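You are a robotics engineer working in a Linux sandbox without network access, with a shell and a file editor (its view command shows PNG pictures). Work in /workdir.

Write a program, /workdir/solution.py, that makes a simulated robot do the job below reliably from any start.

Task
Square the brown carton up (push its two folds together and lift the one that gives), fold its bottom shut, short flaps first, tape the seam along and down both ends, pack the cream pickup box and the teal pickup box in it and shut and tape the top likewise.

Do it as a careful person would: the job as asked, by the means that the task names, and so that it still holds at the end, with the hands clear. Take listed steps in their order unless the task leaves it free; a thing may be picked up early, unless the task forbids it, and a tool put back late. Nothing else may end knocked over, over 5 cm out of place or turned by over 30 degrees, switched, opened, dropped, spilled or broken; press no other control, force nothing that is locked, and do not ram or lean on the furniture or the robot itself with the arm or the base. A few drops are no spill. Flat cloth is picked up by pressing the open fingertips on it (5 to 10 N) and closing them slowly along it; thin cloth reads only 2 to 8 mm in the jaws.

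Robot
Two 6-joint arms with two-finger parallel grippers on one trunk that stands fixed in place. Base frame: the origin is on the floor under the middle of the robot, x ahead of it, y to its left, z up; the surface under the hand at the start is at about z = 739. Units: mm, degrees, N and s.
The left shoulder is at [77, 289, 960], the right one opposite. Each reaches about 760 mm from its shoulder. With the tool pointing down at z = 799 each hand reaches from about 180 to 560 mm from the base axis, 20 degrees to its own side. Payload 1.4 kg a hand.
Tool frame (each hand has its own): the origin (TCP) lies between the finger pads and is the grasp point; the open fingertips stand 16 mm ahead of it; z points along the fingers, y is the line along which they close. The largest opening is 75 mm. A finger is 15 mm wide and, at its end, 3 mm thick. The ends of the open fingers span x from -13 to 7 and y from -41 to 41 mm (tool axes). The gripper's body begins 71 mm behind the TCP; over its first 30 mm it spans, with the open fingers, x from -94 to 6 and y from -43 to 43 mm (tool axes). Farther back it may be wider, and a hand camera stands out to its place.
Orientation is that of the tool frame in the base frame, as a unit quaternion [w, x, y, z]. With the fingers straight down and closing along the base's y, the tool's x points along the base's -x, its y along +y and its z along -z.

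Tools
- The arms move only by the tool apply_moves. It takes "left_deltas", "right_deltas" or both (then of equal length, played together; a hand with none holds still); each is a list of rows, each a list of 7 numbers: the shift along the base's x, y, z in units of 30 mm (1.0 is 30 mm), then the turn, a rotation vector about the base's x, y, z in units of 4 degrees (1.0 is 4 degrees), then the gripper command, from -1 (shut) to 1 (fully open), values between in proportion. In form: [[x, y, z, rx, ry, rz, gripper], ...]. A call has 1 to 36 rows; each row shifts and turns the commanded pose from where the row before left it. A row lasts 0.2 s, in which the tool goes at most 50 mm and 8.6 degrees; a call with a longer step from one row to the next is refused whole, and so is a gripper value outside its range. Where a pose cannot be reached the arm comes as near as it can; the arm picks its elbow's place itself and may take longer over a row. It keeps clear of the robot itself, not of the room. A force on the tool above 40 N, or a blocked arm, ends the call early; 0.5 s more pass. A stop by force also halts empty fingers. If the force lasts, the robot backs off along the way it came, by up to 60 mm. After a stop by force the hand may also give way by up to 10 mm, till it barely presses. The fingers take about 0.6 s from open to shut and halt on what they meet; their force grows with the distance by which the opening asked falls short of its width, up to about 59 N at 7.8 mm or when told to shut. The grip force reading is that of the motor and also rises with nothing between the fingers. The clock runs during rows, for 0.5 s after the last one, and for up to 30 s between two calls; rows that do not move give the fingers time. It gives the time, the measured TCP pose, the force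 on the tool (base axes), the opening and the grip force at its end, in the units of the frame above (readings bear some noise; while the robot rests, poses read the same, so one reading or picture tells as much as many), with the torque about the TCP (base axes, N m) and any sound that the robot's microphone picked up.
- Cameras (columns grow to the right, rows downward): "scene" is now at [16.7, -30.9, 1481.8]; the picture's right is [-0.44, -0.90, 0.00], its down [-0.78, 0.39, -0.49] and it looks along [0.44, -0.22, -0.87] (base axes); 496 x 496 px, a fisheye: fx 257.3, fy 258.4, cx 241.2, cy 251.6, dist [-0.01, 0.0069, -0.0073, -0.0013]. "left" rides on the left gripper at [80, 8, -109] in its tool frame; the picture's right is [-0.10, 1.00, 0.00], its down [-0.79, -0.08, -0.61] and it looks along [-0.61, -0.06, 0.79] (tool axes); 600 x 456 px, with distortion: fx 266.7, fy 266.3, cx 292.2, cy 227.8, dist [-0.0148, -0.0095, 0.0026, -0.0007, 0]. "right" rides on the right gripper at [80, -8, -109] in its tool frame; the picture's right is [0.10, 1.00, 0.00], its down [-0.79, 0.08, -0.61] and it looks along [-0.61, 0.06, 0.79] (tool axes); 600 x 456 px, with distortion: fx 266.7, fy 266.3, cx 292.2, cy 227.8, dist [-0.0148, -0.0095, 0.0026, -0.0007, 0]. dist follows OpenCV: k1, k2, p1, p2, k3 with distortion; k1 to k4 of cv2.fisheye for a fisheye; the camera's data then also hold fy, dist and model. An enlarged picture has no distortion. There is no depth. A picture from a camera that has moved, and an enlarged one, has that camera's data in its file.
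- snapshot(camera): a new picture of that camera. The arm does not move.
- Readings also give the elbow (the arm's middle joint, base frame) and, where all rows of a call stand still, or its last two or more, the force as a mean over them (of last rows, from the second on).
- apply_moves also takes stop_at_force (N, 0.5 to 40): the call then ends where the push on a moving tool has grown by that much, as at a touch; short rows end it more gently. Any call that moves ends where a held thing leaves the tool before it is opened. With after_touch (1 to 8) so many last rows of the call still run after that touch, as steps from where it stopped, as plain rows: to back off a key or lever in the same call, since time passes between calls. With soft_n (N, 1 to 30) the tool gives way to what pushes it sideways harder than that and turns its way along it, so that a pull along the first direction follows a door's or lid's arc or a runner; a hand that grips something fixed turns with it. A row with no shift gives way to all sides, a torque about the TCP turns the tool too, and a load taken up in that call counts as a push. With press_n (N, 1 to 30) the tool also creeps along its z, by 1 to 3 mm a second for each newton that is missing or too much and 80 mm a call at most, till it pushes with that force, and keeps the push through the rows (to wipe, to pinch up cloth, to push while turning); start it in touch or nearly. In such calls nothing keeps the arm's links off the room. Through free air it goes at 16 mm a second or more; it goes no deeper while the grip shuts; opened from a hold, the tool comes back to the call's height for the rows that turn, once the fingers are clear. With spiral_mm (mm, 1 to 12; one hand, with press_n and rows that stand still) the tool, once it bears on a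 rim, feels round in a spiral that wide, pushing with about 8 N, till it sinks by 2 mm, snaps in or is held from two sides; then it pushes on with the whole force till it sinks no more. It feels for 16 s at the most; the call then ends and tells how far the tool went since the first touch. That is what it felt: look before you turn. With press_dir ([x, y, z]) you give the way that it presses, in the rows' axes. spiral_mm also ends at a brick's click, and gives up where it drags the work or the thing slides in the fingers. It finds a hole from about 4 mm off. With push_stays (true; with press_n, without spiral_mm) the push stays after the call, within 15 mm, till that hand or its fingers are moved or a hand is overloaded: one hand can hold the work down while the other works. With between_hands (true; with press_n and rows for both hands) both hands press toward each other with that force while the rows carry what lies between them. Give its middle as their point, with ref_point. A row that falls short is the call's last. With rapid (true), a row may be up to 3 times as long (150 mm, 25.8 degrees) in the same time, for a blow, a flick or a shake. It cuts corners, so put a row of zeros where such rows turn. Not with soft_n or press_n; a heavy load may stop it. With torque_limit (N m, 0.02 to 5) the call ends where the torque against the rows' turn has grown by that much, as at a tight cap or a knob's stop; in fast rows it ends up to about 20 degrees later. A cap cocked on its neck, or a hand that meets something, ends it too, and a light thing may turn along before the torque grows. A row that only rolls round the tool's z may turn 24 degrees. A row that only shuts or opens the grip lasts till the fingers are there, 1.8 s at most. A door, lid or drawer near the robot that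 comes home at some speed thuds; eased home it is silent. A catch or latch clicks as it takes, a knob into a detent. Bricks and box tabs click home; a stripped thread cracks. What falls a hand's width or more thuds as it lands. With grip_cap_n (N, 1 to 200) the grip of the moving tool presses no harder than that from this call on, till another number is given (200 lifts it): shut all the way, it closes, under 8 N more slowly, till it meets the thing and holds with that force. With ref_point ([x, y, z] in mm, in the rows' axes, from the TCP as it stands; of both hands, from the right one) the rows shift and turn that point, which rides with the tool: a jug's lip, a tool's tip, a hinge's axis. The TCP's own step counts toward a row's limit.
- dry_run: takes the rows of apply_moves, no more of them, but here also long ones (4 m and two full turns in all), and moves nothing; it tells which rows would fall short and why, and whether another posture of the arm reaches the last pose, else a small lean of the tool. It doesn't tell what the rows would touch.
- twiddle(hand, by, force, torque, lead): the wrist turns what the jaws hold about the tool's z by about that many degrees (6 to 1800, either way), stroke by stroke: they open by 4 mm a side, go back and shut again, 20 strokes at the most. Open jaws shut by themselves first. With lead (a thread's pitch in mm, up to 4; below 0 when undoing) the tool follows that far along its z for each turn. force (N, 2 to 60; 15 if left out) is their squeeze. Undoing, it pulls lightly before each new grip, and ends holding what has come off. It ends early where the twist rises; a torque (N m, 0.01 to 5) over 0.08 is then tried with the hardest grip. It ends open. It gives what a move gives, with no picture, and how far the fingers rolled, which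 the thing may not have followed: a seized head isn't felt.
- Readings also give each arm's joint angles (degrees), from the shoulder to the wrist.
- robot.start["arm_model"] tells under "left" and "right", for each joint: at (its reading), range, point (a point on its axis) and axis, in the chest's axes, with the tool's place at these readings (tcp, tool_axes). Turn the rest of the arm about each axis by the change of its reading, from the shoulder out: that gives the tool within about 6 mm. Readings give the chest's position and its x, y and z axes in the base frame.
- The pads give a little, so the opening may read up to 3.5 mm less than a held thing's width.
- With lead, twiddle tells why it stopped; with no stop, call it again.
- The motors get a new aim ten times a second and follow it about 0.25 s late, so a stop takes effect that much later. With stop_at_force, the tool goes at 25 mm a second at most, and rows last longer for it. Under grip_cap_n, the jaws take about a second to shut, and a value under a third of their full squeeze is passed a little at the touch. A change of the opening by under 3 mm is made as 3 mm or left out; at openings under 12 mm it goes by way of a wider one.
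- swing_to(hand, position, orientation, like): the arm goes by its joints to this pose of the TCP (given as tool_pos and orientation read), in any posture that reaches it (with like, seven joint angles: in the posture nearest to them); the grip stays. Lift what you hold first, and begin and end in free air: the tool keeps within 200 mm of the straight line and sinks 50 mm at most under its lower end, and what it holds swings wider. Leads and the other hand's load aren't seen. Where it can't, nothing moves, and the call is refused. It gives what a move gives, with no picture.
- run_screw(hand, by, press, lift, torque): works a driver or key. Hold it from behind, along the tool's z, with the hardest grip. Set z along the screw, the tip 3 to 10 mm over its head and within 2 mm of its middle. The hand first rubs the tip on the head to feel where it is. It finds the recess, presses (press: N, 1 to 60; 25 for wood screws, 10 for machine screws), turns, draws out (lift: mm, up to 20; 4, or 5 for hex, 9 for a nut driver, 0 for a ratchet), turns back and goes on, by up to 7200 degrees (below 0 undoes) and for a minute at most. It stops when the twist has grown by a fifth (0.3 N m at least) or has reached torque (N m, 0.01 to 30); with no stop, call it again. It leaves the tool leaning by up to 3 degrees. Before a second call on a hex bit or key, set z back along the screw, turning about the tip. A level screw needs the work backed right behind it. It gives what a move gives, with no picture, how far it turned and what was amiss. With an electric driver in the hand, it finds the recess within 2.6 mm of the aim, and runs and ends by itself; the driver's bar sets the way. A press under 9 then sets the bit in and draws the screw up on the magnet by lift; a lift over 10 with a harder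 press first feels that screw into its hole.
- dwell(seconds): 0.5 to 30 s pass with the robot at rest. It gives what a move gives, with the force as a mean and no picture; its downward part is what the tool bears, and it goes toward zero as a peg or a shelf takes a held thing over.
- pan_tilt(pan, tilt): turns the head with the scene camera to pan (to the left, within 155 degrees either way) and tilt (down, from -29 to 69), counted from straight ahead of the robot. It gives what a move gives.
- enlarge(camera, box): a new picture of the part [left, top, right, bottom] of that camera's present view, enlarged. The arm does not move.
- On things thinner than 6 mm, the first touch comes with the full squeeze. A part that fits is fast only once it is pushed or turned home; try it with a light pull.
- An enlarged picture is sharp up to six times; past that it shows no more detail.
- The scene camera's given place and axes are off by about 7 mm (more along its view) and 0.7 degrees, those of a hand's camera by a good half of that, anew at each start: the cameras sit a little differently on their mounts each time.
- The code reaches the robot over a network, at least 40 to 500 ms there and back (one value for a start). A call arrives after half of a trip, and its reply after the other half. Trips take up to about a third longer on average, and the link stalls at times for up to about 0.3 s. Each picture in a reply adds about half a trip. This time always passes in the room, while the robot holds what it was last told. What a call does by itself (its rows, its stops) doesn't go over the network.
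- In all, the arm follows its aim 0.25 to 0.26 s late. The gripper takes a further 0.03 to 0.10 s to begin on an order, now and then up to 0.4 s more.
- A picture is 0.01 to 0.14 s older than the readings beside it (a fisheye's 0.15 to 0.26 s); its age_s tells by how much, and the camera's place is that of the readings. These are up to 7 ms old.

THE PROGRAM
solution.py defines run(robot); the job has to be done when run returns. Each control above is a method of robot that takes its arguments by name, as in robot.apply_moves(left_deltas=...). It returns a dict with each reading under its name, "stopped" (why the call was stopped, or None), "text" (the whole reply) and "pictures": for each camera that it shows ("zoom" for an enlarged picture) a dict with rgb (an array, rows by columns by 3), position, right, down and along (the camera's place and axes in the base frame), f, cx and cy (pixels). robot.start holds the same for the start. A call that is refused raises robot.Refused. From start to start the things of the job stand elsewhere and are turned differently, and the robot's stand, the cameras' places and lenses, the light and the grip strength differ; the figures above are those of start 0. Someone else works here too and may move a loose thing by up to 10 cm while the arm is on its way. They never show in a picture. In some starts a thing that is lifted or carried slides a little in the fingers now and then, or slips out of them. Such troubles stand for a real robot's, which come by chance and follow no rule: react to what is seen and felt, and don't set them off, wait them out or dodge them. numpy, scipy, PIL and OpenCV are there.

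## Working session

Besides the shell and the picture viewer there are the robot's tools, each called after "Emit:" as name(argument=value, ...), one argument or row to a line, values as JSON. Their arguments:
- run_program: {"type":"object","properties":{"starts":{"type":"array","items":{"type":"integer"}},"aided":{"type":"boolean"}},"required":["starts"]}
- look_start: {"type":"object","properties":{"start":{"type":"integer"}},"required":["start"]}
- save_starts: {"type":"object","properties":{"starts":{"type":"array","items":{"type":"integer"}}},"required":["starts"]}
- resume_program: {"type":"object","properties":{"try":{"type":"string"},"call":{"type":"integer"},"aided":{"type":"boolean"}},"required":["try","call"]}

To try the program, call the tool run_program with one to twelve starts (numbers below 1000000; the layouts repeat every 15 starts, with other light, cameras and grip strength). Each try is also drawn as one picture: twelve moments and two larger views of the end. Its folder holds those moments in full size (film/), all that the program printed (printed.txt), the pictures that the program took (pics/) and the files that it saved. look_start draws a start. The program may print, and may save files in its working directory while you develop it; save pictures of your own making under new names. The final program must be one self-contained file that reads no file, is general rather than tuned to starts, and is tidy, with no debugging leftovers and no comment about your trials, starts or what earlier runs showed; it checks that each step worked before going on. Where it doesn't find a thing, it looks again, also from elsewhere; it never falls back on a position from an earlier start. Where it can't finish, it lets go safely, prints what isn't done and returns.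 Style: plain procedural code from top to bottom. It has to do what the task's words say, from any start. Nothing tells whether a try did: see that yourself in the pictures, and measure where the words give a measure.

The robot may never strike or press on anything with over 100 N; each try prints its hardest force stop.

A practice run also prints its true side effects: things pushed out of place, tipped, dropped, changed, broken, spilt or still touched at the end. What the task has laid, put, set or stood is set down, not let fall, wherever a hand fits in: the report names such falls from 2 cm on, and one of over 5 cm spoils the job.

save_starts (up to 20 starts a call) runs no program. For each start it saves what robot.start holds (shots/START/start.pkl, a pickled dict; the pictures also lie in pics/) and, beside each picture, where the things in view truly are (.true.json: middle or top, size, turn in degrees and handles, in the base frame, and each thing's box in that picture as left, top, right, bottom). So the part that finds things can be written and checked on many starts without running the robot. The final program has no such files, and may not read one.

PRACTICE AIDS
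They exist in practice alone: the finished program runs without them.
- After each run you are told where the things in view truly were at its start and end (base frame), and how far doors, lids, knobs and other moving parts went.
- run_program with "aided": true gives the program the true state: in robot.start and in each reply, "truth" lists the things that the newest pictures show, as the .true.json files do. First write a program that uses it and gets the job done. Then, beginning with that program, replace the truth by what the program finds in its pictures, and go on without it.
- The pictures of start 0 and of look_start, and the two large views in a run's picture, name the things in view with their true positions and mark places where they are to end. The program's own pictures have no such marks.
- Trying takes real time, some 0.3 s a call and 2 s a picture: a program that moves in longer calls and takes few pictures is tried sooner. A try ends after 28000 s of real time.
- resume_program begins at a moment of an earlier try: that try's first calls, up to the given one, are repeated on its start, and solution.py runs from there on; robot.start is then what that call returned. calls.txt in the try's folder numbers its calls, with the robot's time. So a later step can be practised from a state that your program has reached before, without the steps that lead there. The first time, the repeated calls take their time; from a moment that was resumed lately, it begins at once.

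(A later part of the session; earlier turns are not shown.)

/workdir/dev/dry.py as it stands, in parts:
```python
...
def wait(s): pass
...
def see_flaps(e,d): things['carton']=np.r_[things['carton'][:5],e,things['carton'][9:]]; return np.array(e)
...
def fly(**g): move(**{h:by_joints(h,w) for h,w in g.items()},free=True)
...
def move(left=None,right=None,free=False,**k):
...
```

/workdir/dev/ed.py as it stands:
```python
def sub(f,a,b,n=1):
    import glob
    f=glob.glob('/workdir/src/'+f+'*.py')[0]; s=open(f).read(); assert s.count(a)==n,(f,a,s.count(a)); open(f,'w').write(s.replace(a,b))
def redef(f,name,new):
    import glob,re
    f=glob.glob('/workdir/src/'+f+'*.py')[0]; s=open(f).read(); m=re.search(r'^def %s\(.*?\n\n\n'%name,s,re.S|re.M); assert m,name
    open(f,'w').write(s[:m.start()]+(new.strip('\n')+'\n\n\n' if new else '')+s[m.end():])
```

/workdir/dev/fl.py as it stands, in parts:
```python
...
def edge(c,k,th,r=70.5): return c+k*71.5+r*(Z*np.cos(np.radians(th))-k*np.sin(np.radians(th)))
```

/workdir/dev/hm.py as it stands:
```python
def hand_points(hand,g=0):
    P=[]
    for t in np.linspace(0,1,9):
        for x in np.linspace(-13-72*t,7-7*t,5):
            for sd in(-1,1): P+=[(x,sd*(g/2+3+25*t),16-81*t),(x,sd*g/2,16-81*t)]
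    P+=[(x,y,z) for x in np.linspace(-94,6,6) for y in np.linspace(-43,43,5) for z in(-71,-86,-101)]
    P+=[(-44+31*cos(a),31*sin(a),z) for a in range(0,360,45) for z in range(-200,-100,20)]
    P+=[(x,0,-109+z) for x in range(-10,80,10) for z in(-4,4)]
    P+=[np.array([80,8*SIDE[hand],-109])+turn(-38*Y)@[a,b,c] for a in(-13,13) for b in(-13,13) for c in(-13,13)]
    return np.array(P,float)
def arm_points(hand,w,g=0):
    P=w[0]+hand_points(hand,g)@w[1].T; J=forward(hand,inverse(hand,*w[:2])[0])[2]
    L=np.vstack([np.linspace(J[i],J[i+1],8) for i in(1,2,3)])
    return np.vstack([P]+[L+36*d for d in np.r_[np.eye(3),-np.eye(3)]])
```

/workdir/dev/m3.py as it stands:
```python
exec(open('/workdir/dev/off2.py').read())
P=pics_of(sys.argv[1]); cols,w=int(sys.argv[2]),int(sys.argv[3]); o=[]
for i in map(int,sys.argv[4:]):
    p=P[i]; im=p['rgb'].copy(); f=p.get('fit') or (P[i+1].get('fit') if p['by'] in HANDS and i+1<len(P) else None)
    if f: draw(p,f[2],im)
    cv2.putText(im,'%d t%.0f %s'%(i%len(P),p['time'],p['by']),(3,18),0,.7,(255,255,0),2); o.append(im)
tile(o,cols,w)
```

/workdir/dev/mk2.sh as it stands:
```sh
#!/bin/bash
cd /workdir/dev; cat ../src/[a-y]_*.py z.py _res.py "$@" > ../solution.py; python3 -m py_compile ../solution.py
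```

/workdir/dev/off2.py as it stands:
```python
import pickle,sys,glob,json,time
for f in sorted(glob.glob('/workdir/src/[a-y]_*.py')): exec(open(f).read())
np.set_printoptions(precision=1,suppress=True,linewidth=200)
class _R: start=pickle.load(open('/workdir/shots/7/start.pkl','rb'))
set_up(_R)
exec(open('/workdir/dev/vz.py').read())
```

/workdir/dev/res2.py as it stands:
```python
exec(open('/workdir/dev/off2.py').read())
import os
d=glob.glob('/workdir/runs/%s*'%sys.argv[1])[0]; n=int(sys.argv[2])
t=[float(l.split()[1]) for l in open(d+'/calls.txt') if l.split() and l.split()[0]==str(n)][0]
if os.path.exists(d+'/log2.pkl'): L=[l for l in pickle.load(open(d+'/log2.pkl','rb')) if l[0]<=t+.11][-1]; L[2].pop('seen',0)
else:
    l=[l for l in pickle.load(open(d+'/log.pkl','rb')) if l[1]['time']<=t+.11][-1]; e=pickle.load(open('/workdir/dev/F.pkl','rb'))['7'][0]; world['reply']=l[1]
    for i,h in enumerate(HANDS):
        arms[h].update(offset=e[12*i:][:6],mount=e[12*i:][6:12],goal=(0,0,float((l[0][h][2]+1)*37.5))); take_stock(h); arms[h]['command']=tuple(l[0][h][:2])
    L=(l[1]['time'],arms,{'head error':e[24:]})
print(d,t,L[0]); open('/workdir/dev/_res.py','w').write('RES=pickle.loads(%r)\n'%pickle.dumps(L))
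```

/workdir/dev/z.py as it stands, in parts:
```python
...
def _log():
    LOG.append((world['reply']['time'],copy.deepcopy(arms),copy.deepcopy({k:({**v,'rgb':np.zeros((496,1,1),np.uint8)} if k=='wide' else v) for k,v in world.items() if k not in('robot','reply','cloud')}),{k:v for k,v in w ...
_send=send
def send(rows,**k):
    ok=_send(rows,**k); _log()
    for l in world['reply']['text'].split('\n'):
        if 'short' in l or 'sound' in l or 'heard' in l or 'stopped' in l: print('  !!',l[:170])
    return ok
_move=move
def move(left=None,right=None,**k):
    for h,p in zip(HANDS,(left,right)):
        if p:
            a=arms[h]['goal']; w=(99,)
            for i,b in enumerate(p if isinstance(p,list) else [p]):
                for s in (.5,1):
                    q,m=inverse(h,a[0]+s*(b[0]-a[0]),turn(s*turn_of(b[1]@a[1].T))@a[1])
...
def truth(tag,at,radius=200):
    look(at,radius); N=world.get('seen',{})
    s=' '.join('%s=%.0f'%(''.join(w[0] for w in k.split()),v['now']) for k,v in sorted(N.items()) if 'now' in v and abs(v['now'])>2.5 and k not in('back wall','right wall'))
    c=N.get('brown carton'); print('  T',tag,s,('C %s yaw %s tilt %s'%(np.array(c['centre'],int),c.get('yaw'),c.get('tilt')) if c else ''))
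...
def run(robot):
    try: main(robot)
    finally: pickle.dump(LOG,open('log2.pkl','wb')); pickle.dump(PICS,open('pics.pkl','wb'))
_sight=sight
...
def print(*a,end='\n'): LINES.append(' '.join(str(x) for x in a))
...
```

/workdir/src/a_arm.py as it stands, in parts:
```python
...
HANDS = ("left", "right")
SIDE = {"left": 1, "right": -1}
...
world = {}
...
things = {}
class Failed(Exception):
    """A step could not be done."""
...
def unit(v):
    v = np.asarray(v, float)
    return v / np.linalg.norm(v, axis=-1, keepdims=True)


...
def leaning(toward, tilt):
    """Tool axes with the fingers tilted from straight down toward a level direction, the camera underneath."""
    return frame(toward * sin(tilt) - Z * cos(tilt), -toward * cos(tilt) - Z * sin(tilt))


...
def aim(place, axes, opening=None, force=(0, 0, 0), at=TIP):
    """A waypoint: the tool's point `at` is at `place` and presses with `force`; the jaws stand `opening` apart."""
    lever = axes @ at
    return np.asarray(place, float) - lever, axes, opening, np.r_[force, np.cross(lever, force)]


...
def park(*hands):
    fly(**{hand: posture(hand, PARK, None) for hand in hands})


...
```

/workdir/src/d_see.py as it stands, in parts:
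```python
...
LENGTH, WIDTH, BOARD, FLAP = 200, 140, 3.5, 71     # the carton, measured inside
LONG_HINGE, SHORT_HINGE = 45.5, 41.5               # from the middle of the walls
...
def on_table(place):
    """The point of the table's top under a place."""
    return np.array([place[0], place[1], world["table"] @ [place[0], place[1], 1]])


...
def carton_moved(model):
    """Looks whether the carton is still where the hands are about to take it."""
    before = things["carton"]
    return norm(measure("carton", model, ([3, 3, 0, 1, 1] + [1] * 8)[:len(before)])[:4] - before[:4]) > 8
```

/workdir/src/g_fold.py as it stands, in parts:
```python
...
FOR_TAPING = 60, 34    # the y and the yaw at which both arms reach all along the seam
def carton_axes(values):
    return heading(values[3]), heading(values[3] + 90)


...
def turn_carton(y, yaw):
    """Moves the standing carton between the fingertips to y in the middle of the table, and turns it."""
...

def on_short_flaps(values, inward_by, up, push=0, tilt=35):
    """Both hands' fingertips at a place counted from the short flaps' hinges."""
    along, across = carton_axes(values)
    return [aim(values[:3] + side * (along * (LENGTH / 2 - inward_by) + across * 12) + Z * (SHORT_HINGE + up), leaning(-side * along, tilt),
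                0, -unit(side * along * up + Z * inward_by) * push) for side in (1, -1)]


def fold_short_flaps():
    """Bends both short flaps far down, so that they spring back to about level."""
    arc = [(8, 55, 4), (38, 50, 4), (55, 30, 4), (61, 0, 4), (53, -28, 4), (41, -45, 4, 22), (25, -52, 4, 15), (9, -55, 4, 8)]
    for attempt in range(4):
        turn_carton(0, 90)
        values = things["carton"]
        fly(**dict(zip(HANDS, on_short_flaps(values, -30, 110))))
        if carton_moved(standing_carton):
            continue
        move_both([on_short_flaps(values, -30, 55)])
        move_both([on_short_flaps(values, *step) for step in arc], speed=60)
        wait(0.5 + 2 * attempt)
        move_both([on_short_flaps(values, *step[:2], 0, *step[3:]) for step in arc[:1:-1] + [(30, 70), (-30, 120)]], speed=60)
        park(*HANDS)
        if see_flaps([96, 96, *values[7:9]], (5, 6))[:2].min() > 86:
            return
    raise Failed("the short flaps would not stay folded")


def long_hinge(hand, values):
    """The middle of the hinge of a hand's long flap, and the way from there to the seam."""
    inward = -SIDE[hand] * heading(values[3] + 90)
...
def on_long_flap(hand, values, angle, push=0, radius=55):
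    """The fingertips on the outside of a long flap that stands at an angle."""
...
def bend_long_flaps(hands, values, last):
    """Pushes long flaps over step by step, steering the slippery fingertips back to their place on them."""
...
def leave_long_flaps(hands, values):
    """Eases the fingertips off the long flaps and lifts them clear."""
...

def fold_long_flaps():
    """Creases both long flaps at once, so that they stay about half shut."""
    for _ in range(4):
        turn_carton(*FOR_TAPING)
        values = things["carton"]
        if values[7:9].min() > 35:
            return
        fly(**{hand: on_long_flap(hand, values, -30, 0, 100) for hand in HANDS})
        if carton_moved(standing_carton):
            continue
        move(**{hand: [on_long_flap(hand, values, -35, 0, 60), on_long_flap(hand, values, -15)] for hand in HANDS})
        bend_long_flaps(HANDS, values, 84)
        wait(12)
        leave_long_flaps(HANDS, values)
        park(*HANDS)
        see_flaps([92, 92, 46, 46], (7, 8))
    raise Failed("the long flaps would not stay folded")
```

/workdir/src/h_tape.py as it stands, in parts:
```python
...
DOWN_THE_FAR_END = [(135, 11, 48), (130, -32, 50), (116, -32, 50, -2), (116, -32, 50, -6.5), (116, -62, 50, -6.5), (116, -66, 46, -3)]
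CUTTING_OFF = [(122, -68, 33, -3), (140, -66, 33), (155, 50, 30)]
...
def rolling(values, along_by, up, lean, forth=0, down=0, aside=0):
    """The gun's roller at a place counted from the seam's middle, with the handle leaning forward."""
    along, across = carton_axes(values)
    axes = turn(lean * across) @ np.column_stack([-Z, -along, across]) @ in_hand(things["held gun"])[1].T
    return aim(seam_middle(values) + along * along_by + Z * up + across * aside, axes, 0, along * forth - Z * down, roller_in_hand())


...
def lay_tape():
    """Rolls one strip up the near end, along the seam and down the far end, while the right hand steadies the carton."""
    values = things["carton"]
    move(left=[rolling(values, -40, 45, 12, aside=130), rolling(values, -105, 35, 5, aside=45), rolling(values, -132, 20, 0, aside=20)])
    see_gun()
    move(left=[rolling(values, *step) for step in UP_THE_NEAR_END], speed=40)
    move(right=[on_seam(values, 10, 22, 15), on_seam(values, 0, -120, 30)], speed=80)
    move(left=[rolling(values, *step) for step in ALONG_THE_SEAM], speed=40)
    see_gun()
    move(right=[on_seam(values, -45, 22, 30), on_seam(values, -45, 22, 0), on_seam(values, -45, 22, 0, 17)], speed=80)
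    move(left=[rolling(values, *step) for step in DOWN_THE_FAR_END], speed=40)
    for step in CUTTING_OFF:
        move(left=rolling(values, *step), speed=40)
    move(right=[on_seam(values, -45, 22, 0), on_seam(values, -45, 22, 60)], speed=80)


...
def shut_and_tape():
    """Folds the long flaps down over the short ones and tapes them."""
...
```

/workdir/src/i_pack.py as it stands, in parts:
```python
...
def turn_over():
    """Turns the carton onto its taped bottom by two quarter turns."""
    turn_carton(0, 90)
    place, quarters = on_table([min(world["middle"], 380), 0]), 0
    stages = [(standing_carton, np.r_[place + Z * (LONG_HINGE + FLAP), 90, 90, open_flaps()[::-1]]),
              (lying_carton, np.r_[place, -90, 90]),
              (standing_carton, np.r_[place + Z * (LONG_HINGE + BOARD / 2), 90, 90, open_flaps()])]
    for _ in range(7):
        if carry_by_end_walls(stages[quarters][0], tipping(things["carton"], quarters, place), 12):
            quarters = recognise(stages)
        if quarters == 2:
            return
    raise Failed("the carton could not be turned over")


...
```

Emit:
resume_program(
  try="066_start12",
  call=273,
  aided=true,
)

```text
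start 12: the program ran to its end; ended at 644 s after 46 calls; force stops 0; side effects: none; picture: runs/068_start12/film.png
truly, at the start (base frame, mm): brown carton middle [443.0, 45.0, 736.0], turned -7.0 degrees; cream pickup box middle [455.0, -342.0, 752.0], turned -180.0 degrees; brown carton inside top [438.0, 6.0, 808.0], turned -7.0 degrees; teal pickup box middle [573.0, -234.0, 752.0], turned 100.0 degrees; brown carton left wall middle [413.0, 49.0, 743.0], turned to 2.0 degrees (shut 90.0, open 0.0); brown carton left top flap middle [423.0, 125.0, 743.0], turned to 0.0 degrees (shut 90.0, open 0.0); brown carton front top flap middle [453.0, 126.0, 736.0], turned to 0.0 degrees (shut 90.0, open 0.0); brown carton left bottom flap middle [404.0, -28.0, 743.0], turned to 0.0 degrees (shut 90.0, open 0.0); brown carton front bottom flap middle [433.0, -36.0, 736.0], turned to 0.0 degrees (shut 90.0, open 0.0); brown carton back wall middle [582.0, 28.0, 745.0], turned to 178.0 degrees (shut 90.0, open 0.0); brown carton back top flap middle [592.0, 108.0, 745.0], turned to 0.0 degrees (shut 90.0, open 0.0); brown carton back bottom flap middle [572.0, -53.0, 745.0], turned to 0.0 degrees (shut 90.0, open 0.0); red tape gun middle [519.0, 301.0, 764.0], turned -1.0 degrees; brown carton right bottom flap middle [602.0, -53.0, 739.0], turned to -0.0 degrees (shut 90.0, open 0.0); green jack plug middle [592.0, -498.0, 777.0], turned -92.0 degrees; yellow jack plug middle [590.0, -558.0, 777.0], turned -92.0 degrees
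truly, at the end (base frame, mm): brown carton middle [457.0, -4.0, 782.0], turned -89.0 degrees; cream pickup box middle [425.0, 14.0, 759.0], turned -90.0 degrees; teal pickup box middle [359.0, 13.0, 759.0], turned -89.0 degrees; brown carton right top flap middle [388.0, -108.0, 859.0], turned to -1.1 degrees (shut 90.0, open 0.0); brown carton left top flap middle [383.0, 98.0, 859.0], turned to -1.5 degrees (shut 90.0, open 0.0); red tape gun middle [570.0, 363.0, 764.0], turned -47.0 degrees; green jack plug middle [592.0, -498.0, 777.0], turned -92.0 degrees; brown carton right wall middle [388.0, -107.0, 782.0], turned to 90.7 degrees (shut 90.0, open 0.0); brown carton left wall middle [383.0, 97.0, 782.0], turned to 90.7 degrees (shut 90.0, open 0.0); yellow jack plug middle [590.0, -558.0, 777.0], turned -92.0 degrees; brown carton back top flap middle [314.0, -6.0, 863.0], turned to 0.8 degrees (shut 90.0, open 0.0); brown carton front top flap middle [457.0, -4.0, 863.0], turned to 1.1 degrees (shut 90.0, open 0.0); brown carton right bottom flap middle [387.0, -71.0, 742.0], turned to 92.3 degrees (shut 90.0, open 0.0); red jack plug middle [588.0, -618.0, 777.0], turned -92.0 degrees; brown carton left bottom flap middle [383.0, 61.0, 740.0], turned to 90.1 degrees (shut 90.0, open 0.0); brown carton back wall middle [314.0, -6.0, 782.0], turned to 89.3 degrees (shut 90.0, open 0.0)
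truly, parts that move: brown carton left wall turns from 90 (shut) to 0 (open) degrees: 2 at the start, 2 to 90.7 on the way, 90.7 at the end; brown carton left top flap turns from 90 (shut) to 0 (open) degrees: 0 at the start, -2.5 to 1.3 on the way, -1.5 at the end; brown carton front top flap turns from 90 (shut) to 0 (open) degrees: 0 at the start, 0 to 1.2 on the way, 1.1 at the end; brown carton left bottom flap turns from 90 (shut) to 0 (open) degrees: 0 at the start, 0 to 93.8 on the way, 90.1 at the end; brown carton front bottom flap turns from 90 (shut) to 0 (open) degrees: 0 at the start, 0 to 90.6 on the way, 90.5 at the end; brown carton back wall turns from 90 (shut) to 0 (open) degrees: 178 at the start, 89.3 to 178 on the way, 89.3 at the end; brown carton back top flap turns from 90 (shut) to 0 (open) degrees: 0 at the start, 0 to 0.8 on the way, 0.8 at the end; brown carton back bottom flap turns from 90 (shut) to 0 (open) degrees: 0 at the start, 0 to 90.5 on the way, 90.4 at the end
```

```bash
cd /workdir/dev; cut -c1-200 ../runs/068*/lines.txt | sed 's/[bflr]bf=[0-9]* *//g'
```

```text
t537 #0 standing_ 387 2 845 93 91 97 95 89 83 3 0 1 0 0.39 lw=91 
t554 #2 lying_car 392 2 729 -90 90 0.45 lw=91 
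t560 #3 lying_car 392 1 729 -90 90 0.45 lw=91 
t577 #5 standing_ 382 -0 776 90 89 2 1 2 -1 91 93 89 91 0.42 lw=91 
t582 #6 pickup_bo 449 -339 727 1 93 51 34 0.67 
t589 #7 standing_ 383 0 776 90 90 1 0 2 -1 91 93 89 91 0.40 lw=91 
packed [416.8  22.2 735.6  89.9  93.   50.7  34.4] [417.4  14.5 735.3  88.6  93.   50.7  34.4] 0.5605664488017429
!!! reach (-1, 'right', 4, array([  5.,  72.,  21.,  86., -12.,  84.])) [('take', 797), ('fly', 276)]
t613 #9 pickup_bo 577 -249 728 -79 93 50 33 0.84 
t620 #10 standing_ 381 -2 776 90 89 -1 -0 4 -1 91 93 89 91 0.36 
!!! reach (-36, 'right', 0, array([  5.,  61.,  21.,  96., -12.,  84.])) [('main', 1516), ('pack', 1433)]
packed [346.5  20.2 735.6  90.4  92.9  49.9  32.5] [349.2  14.8 735.7  91.1  92.9  49.9  32.5] 0.6418823529411765
```

```bash
cd /workdir/dev; python3 m3.py 068 4 390 2 5 8 11; tail -1 ../runs/068*/calls.txt
```

```text
319 643.8 s apply_moves
```

View /workdir/m.png

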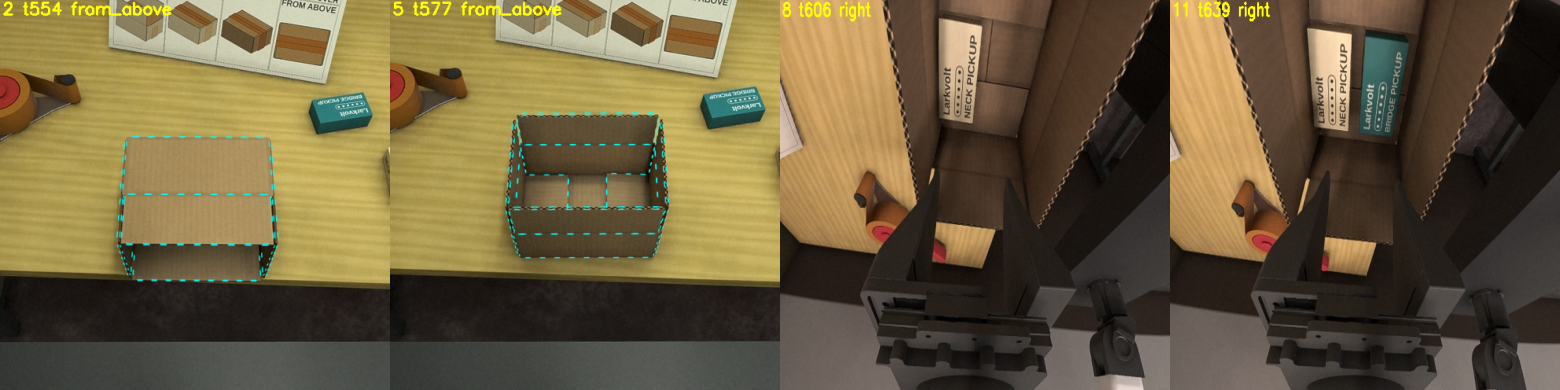

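```bash
cd /workdir/dev; cat > e.py <<'E'
from ed import *
redef('g','on_short_flaps','''def on_short_flap(hand, values, inward_by, up, push=0, tilt=35):
    """The fingertips at a place counted from a short flap's hinge."""
    out, aside = SIDE[hand] * np.array(carton_axes(values))
    spot = values[:3] + out * (LENGTH / 2 - inward_by) + aside * 12 + Z * (SHORT_HINGE + up)
    return aim(spot, leaning(-out, tilt), 0, -unit(out * up + Z * inward_by) * push)
''')
redef('g','fold_short_flaps','''def fold_short_flaps():
    """Bends both short flaps far down, so that they spring back to about level. Packed boxes stop the left one early."""
    arc = [(8, 55, 4), (38, 50, 4), (55, 30, 4), (61, 0, 4), (53, -28, 4), (41, -45, 4, 22), (25, -52, 4, 15), (9, -55, 4, 8)]
    packed = world["taped ends"] > 0
    arcs, due = {"left": arc[:5] + arc[4:5] * 3 if packed else arc, "right": arc}, np.array([62 if packed else 96, 96])
    for attempt in range(4):
        turn_carton(0, 90)
        values = things["carton"]
        fly(**{hand: on_short_flap(hand, values, -30, 110) for hand in HANDS})
        if carton_moved(standing_carton):
            continue
        move(**{hand: on_short_flap(hand, values, -30, 55) for hand in HANDS})
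        move(**{hand: [on_short_flap(hand, values, *step) for step in arcs[hand]] for hand in HANDS}, speed=60)
        wait(0.5 + 2 * attempt)
        move(**{hand: [on_short_flap(hand, values, *step[:2], 0, *step[3:]) for step in arcs[hand][:1:-1] + [(30, 70), (-30, 120)]]
                for hand in HANDS}, speed=60)
        park(*HANDS)
        if (see_flaps([*due, *values[7:9]], (5, 6))[:2] > 1.3 * due - 39).all():
            return
    raise Failed("the short flaps would not stay folded")
''')
sub('g','def fold_long_flaps():','''def trap_short_flap(values):
    """Holds the left short flap down on the boxes, and creases the right long flap over its edge."""
    along, across = carton_axes(values)

    def on_boxes(up, push=0):
        return aim(on_table(values) + along * 42 + across * 21 + Z * (42 + up), leaning(along, 0), 0, -Z * push)

    fly(left=on_boxes(160), right=on_long_flap("right", values, -30, 0, 100))
    if carton_moved(standing_carton):
        return
    move(left=[on_boxes(*step) for step in ((90,), (60, 2), (20, 4), (0, 6), (0, 14))], speed=60)
    move(right=[on_long_flap("right", values, -35, 0, 60), on_long_flap("right", values, -15)])
    bend_long_flaps(["right"], values, 72)
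    wait(8)
    leave_long_flaps(["right"], values)
    move(left=[on_boxes(0), on_boxes(160)], speed=80)
    park(*HANDS)
    see_flaps([87, 93, values[7], 40], (5, 8))


def fold_long_flaps():''')
sub('g','''            return
        fly(**{hand: on_long_flap(hand, values, -30, 0, 100)''','''            return
        if values[5] < 80 and world["taped ends"]:
            trap_short_flap(values)
            continue
        fly(**{hand: on_long_flap(hand, values, -30, 0, 100)''')
sub('g','''    for _ in range(4):
        turn_carton(*FOR_TAPING)''','''    for _ in range(7):
        turn_carton(*FOR_TAPING)''')
sub('h','''    move(left=[rolling(values, *step) for step in DOWN_THE_FAR_END], speed=40)
    for step in CUTTING_OFF:
        move(left=rolling(values, *step), speed=40)
''','''    move(left=[rolling(values, *step) for step in DOWN_THE_FAR_END], speed=40)
    move(left=[rolling(values, *step) for step in CUTTING_OFF], speed=40)
''')
E
python3 e.py; cat > f10.py <<'E'
def main(robot):
    resume(robot); world['taped ends']=1
    fold_short_flaps(); shut_and_tape(); truth('',things['carton'][:3],150)
_see_gun=see_gun
def see_gun(): _see_gun(); print('gun',things['held gun'])
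E
cat > t4b.py <<'E'
exec(open('dry.py').read())
things['carton']=np.r_[min(380,world['middle']),0,735+47,90,90.,np.zeros(4),93,93,90,90]
resume=truth=see_gun=lambda *a:0
look=look_from=hand_corrected=tape_seen=box_packed=lambda *a:True
exec(open(sys.argv[2]).read()); main(0)
E
python3 t4b.py 410 f10.py | sort -u; python3 t4b.py 350 f10.py | sort -u | grep -v leaflet; python3 res2.py 068 319
python3 - <<'E'
s=open('z.py').read()
a=s.index('_send=send'); b=s.index('_move=move')
s=s[:a]+'''_send=send
def send(rows,**k):
    ok=_send(rows,**k); _log(); return ok
class _Robot:
    def __init__(s,r): s.r=r
    def __getattr__(s,n): return getattr(s.r,n)
    def apply_moves(s,**k):
        r=s.r.apply_moves(**k)
        for l in r['text'].split('\\n'):
            if 'short' in l or 'heard' in l or 'stopped' in l: print('  !! t%.0f'%r['time'],l[:170].replace('out of reach, approached as far as the arm can',''))
        return r
'''+s[b:].replace('try: main(robot)\n    except','try: main(_Robot(robot))\n    except')
open('z.py','w').write(s)
E
./mk2.sh f10.py
```

```text
[('carry_by_end_walls', 48)] {'right carton': (12, 0)}
[('fold_long_flaps', 168), ('trap_short_flap', 152), ('bend_long_flaps', 120)] {'arms': (1, 0)}
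[('fold_long_flaps', 168), ('trap_short_flap', 152), ('bend_long_flaps', 120)] {'arms': (3, 0)}
[('main', 3), ('shut_and_tape', 124), ('lay_tape', 83)] {'arms': (1, 9)}
[('main', 3), ('shut_and_tape', 124), ('lay_tape', 84)] {'arms': (7, 0)}
[('shut_and_tape', 120), ('fold_long_flaps', 174), ('bend_long_flaps', 120)] {'arms': (3, 0)}
[('shut_and_tape', 120), ('fold_long_flaps', 174), ('bend_long_flaps', 120)] {'arms': (6, 0)}
[('shut_and_tape', 120), ('fold_long_flaps', 174), ('bend_long_flaps', 120)] {'arms': (8, 0)}
[('shut_and_tape', 120), ('fold_long_flaps', 176), ('leave_long_flaps', 137)] {'arms': (5, 0)}
[('turn_carton', 60), ('carry_by_end_walls', 41)] {'right reach': (3, (4, array([ 31., -12., 174., -30.,  22.,  91.])))}
[('turn_carton', 60), ('carry_by_end_walls', 44)] {'right beam': (2, 0)}
[('turn_carton', 60), ('carry_by_end_walls', 47)] {'right beam': (4, 1), 'right reach': (4, (2, array([ 31., -14., 175., -29.,  22.,  91.])))}
[('turn_carton', 60), ('carry_by_end_walls', 47)] {'right beam': (5, 2)}
gun [0. 0. 0. 0.]
[('carry_by_end_walls', 48)] {'right reach': (4, (0, array([ 36., -28., 175., -14.,  15.,  91.]))), 'right beam': (7, 0), 'right carton': (12, 0)}
[('carry_by_end_walls', 48)] {'right reach': (4, (0, array([ 36., -28., 175., -14.,  15.,  91.]))), 'right beam': (7, 0)}
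[('fold_long_flaps', 168), ('trap_short_flap', 152), ('bend_long_flaps', 120)] {'arms': (1, 0)}
[('fold_long_flaps', 168), ('trap_short_flap', 152), ('bend_long_flaps', 120)] {'arms': (3, 0)}
[('main', 3), ('shut_and_tape', 124), ('lay_tape', 83)] {'left beam': (9, 0), 'arms': (1, 9)}
[('main', 3), ('shut_and_tape', 124), ('lay_tape', 84)] {'arms': (7, 0)}
[('shut_and_tape', 120), ('fold_long_flaps', 174), ('bend_long_flaps', 120)] {'arms': (3, 0)}
[('shut_and_tape', 120), ('fold_long_flaps', 174), ('bend_long_flaps', 120)] {'arms': (6, 0)}
[('shut_and_tape', 120), ('fold_long_flaps', 174), ('bend_long_flaps', 120)] {'arms': (8, 0)}
[('shut_and_tape', 120), ('fold_long_flaps', 176), ('leave_long_flaps', 137)] {'arms': (5, 0)}
[('shut_and_tape', 123), ('take_gun', 68)] {'left beam': (3, 3)}
[('turn_carton', 60), ('carry_by_end_walls', 41)] {'right reach': (10, (4, array([ 40., -26., 181., -25.,  15.,  98.]))), 'right beam': (21, 4)}
[('turn_carton', 60), ('carry_by_end_walls', 41)] {'right reach': (5, (4, array([ 23., -20., 176., -19.,  31.,  78.]))), 'right beam': (4, 4)}
[('turn_carton', 60), ('carry_by_end_walls', 44)] {'right reach': (3, (0, array([ 30.,  -0., 174., -40.,  27.,  83.]))), 'right beam': (28, 0)}
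[('turn_carton', 60), ('carry_by_end_walls', 44)] {'right reach': (6, (0, array([ 43.,   1., 177., -49.,  13., 100.]))), 'right beam': (23, 0)}
[('turn_carton', 60), ('carry_by_end_walls', 45)] {'right beam': (23, 2)}
[('turn_carton', 60), ('carry_by_end_walls', 45)] {'right beam': (24, 0)}
[('turn_carton', 60), ('carry_by_end_walls', 46)] {'right beam': (23, 0)}
[('turn_carton', 60), ('carry_by_end_walls', 46)] {'right beam': (23, 6)}
[('turn_carton', 60), ('carry_by_end_walls', 47)] {'right beam': (25, 1), 'right reach': (10, (2, array([ 41., -29., 181., -23.,  15.,  98.])))}
[('turn_carton', 60), ('carry_by_end_walls', 47)] {'right beam': (28, 1), 'right reach': (5, (2, array([ 23., -23., 176., -17.,  32.,  77.])))}
gun [0. 0. 0. 0.]
/workdir/runs/068_start12 643.8 643.8
```

```bash
cd /workdir; ls; ls src dev
```

```text
__pycache__
dev
m.png
pics
runs
shots
solution.py
src
start0
summ.py
dev:
F.pkl
R7.pkl
_res.py
ba0.py
ba1.py
ba2.py
ba3.py
ba4.py
ba5.py
ba6.py
ba7.py
cam.py
crop.py
dbg.py
dry.py
e.py
e1.py
e2.py
e3.py
e4.py
e5.py
e6.py
e7.py
e8.py
e9.py
ed.py
f1.py
f10.py
f11.py
f2.py
f3.py
f4.py
f5.py
f6.py
f7.py
f8.py
f9.py
fake.py
fake2.py
fl.py
g0.py
gen.py
gt.py
gun.py
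hm.py
ika.py
kin.py
last.sh
lg.py
lg2.py
lg3.py
lib0.py
ln.sh
longflaps.py
m2.py
m3.py
mk.sh
mk2.sh
mont.py
off.py
off2.py
ov.py
q1.py
q2.py
res.py
res2.py
scan.py
scan2.py
scan3.py
shortflaps.py
sq.py
standup.py
sv.py
sw.py
sw2.py
t1.py
t2.py
t3.py
t4.py
t4b.py
t5.py
t6.py
t7.py
t8.py
tp.py
vz.py
z.py

src:
a_arm.py
b_cam.py
c_fit.py
d_see.py
e_take.py
f_square.py
g_fold.py
h_tape.py
i_pack.py
```

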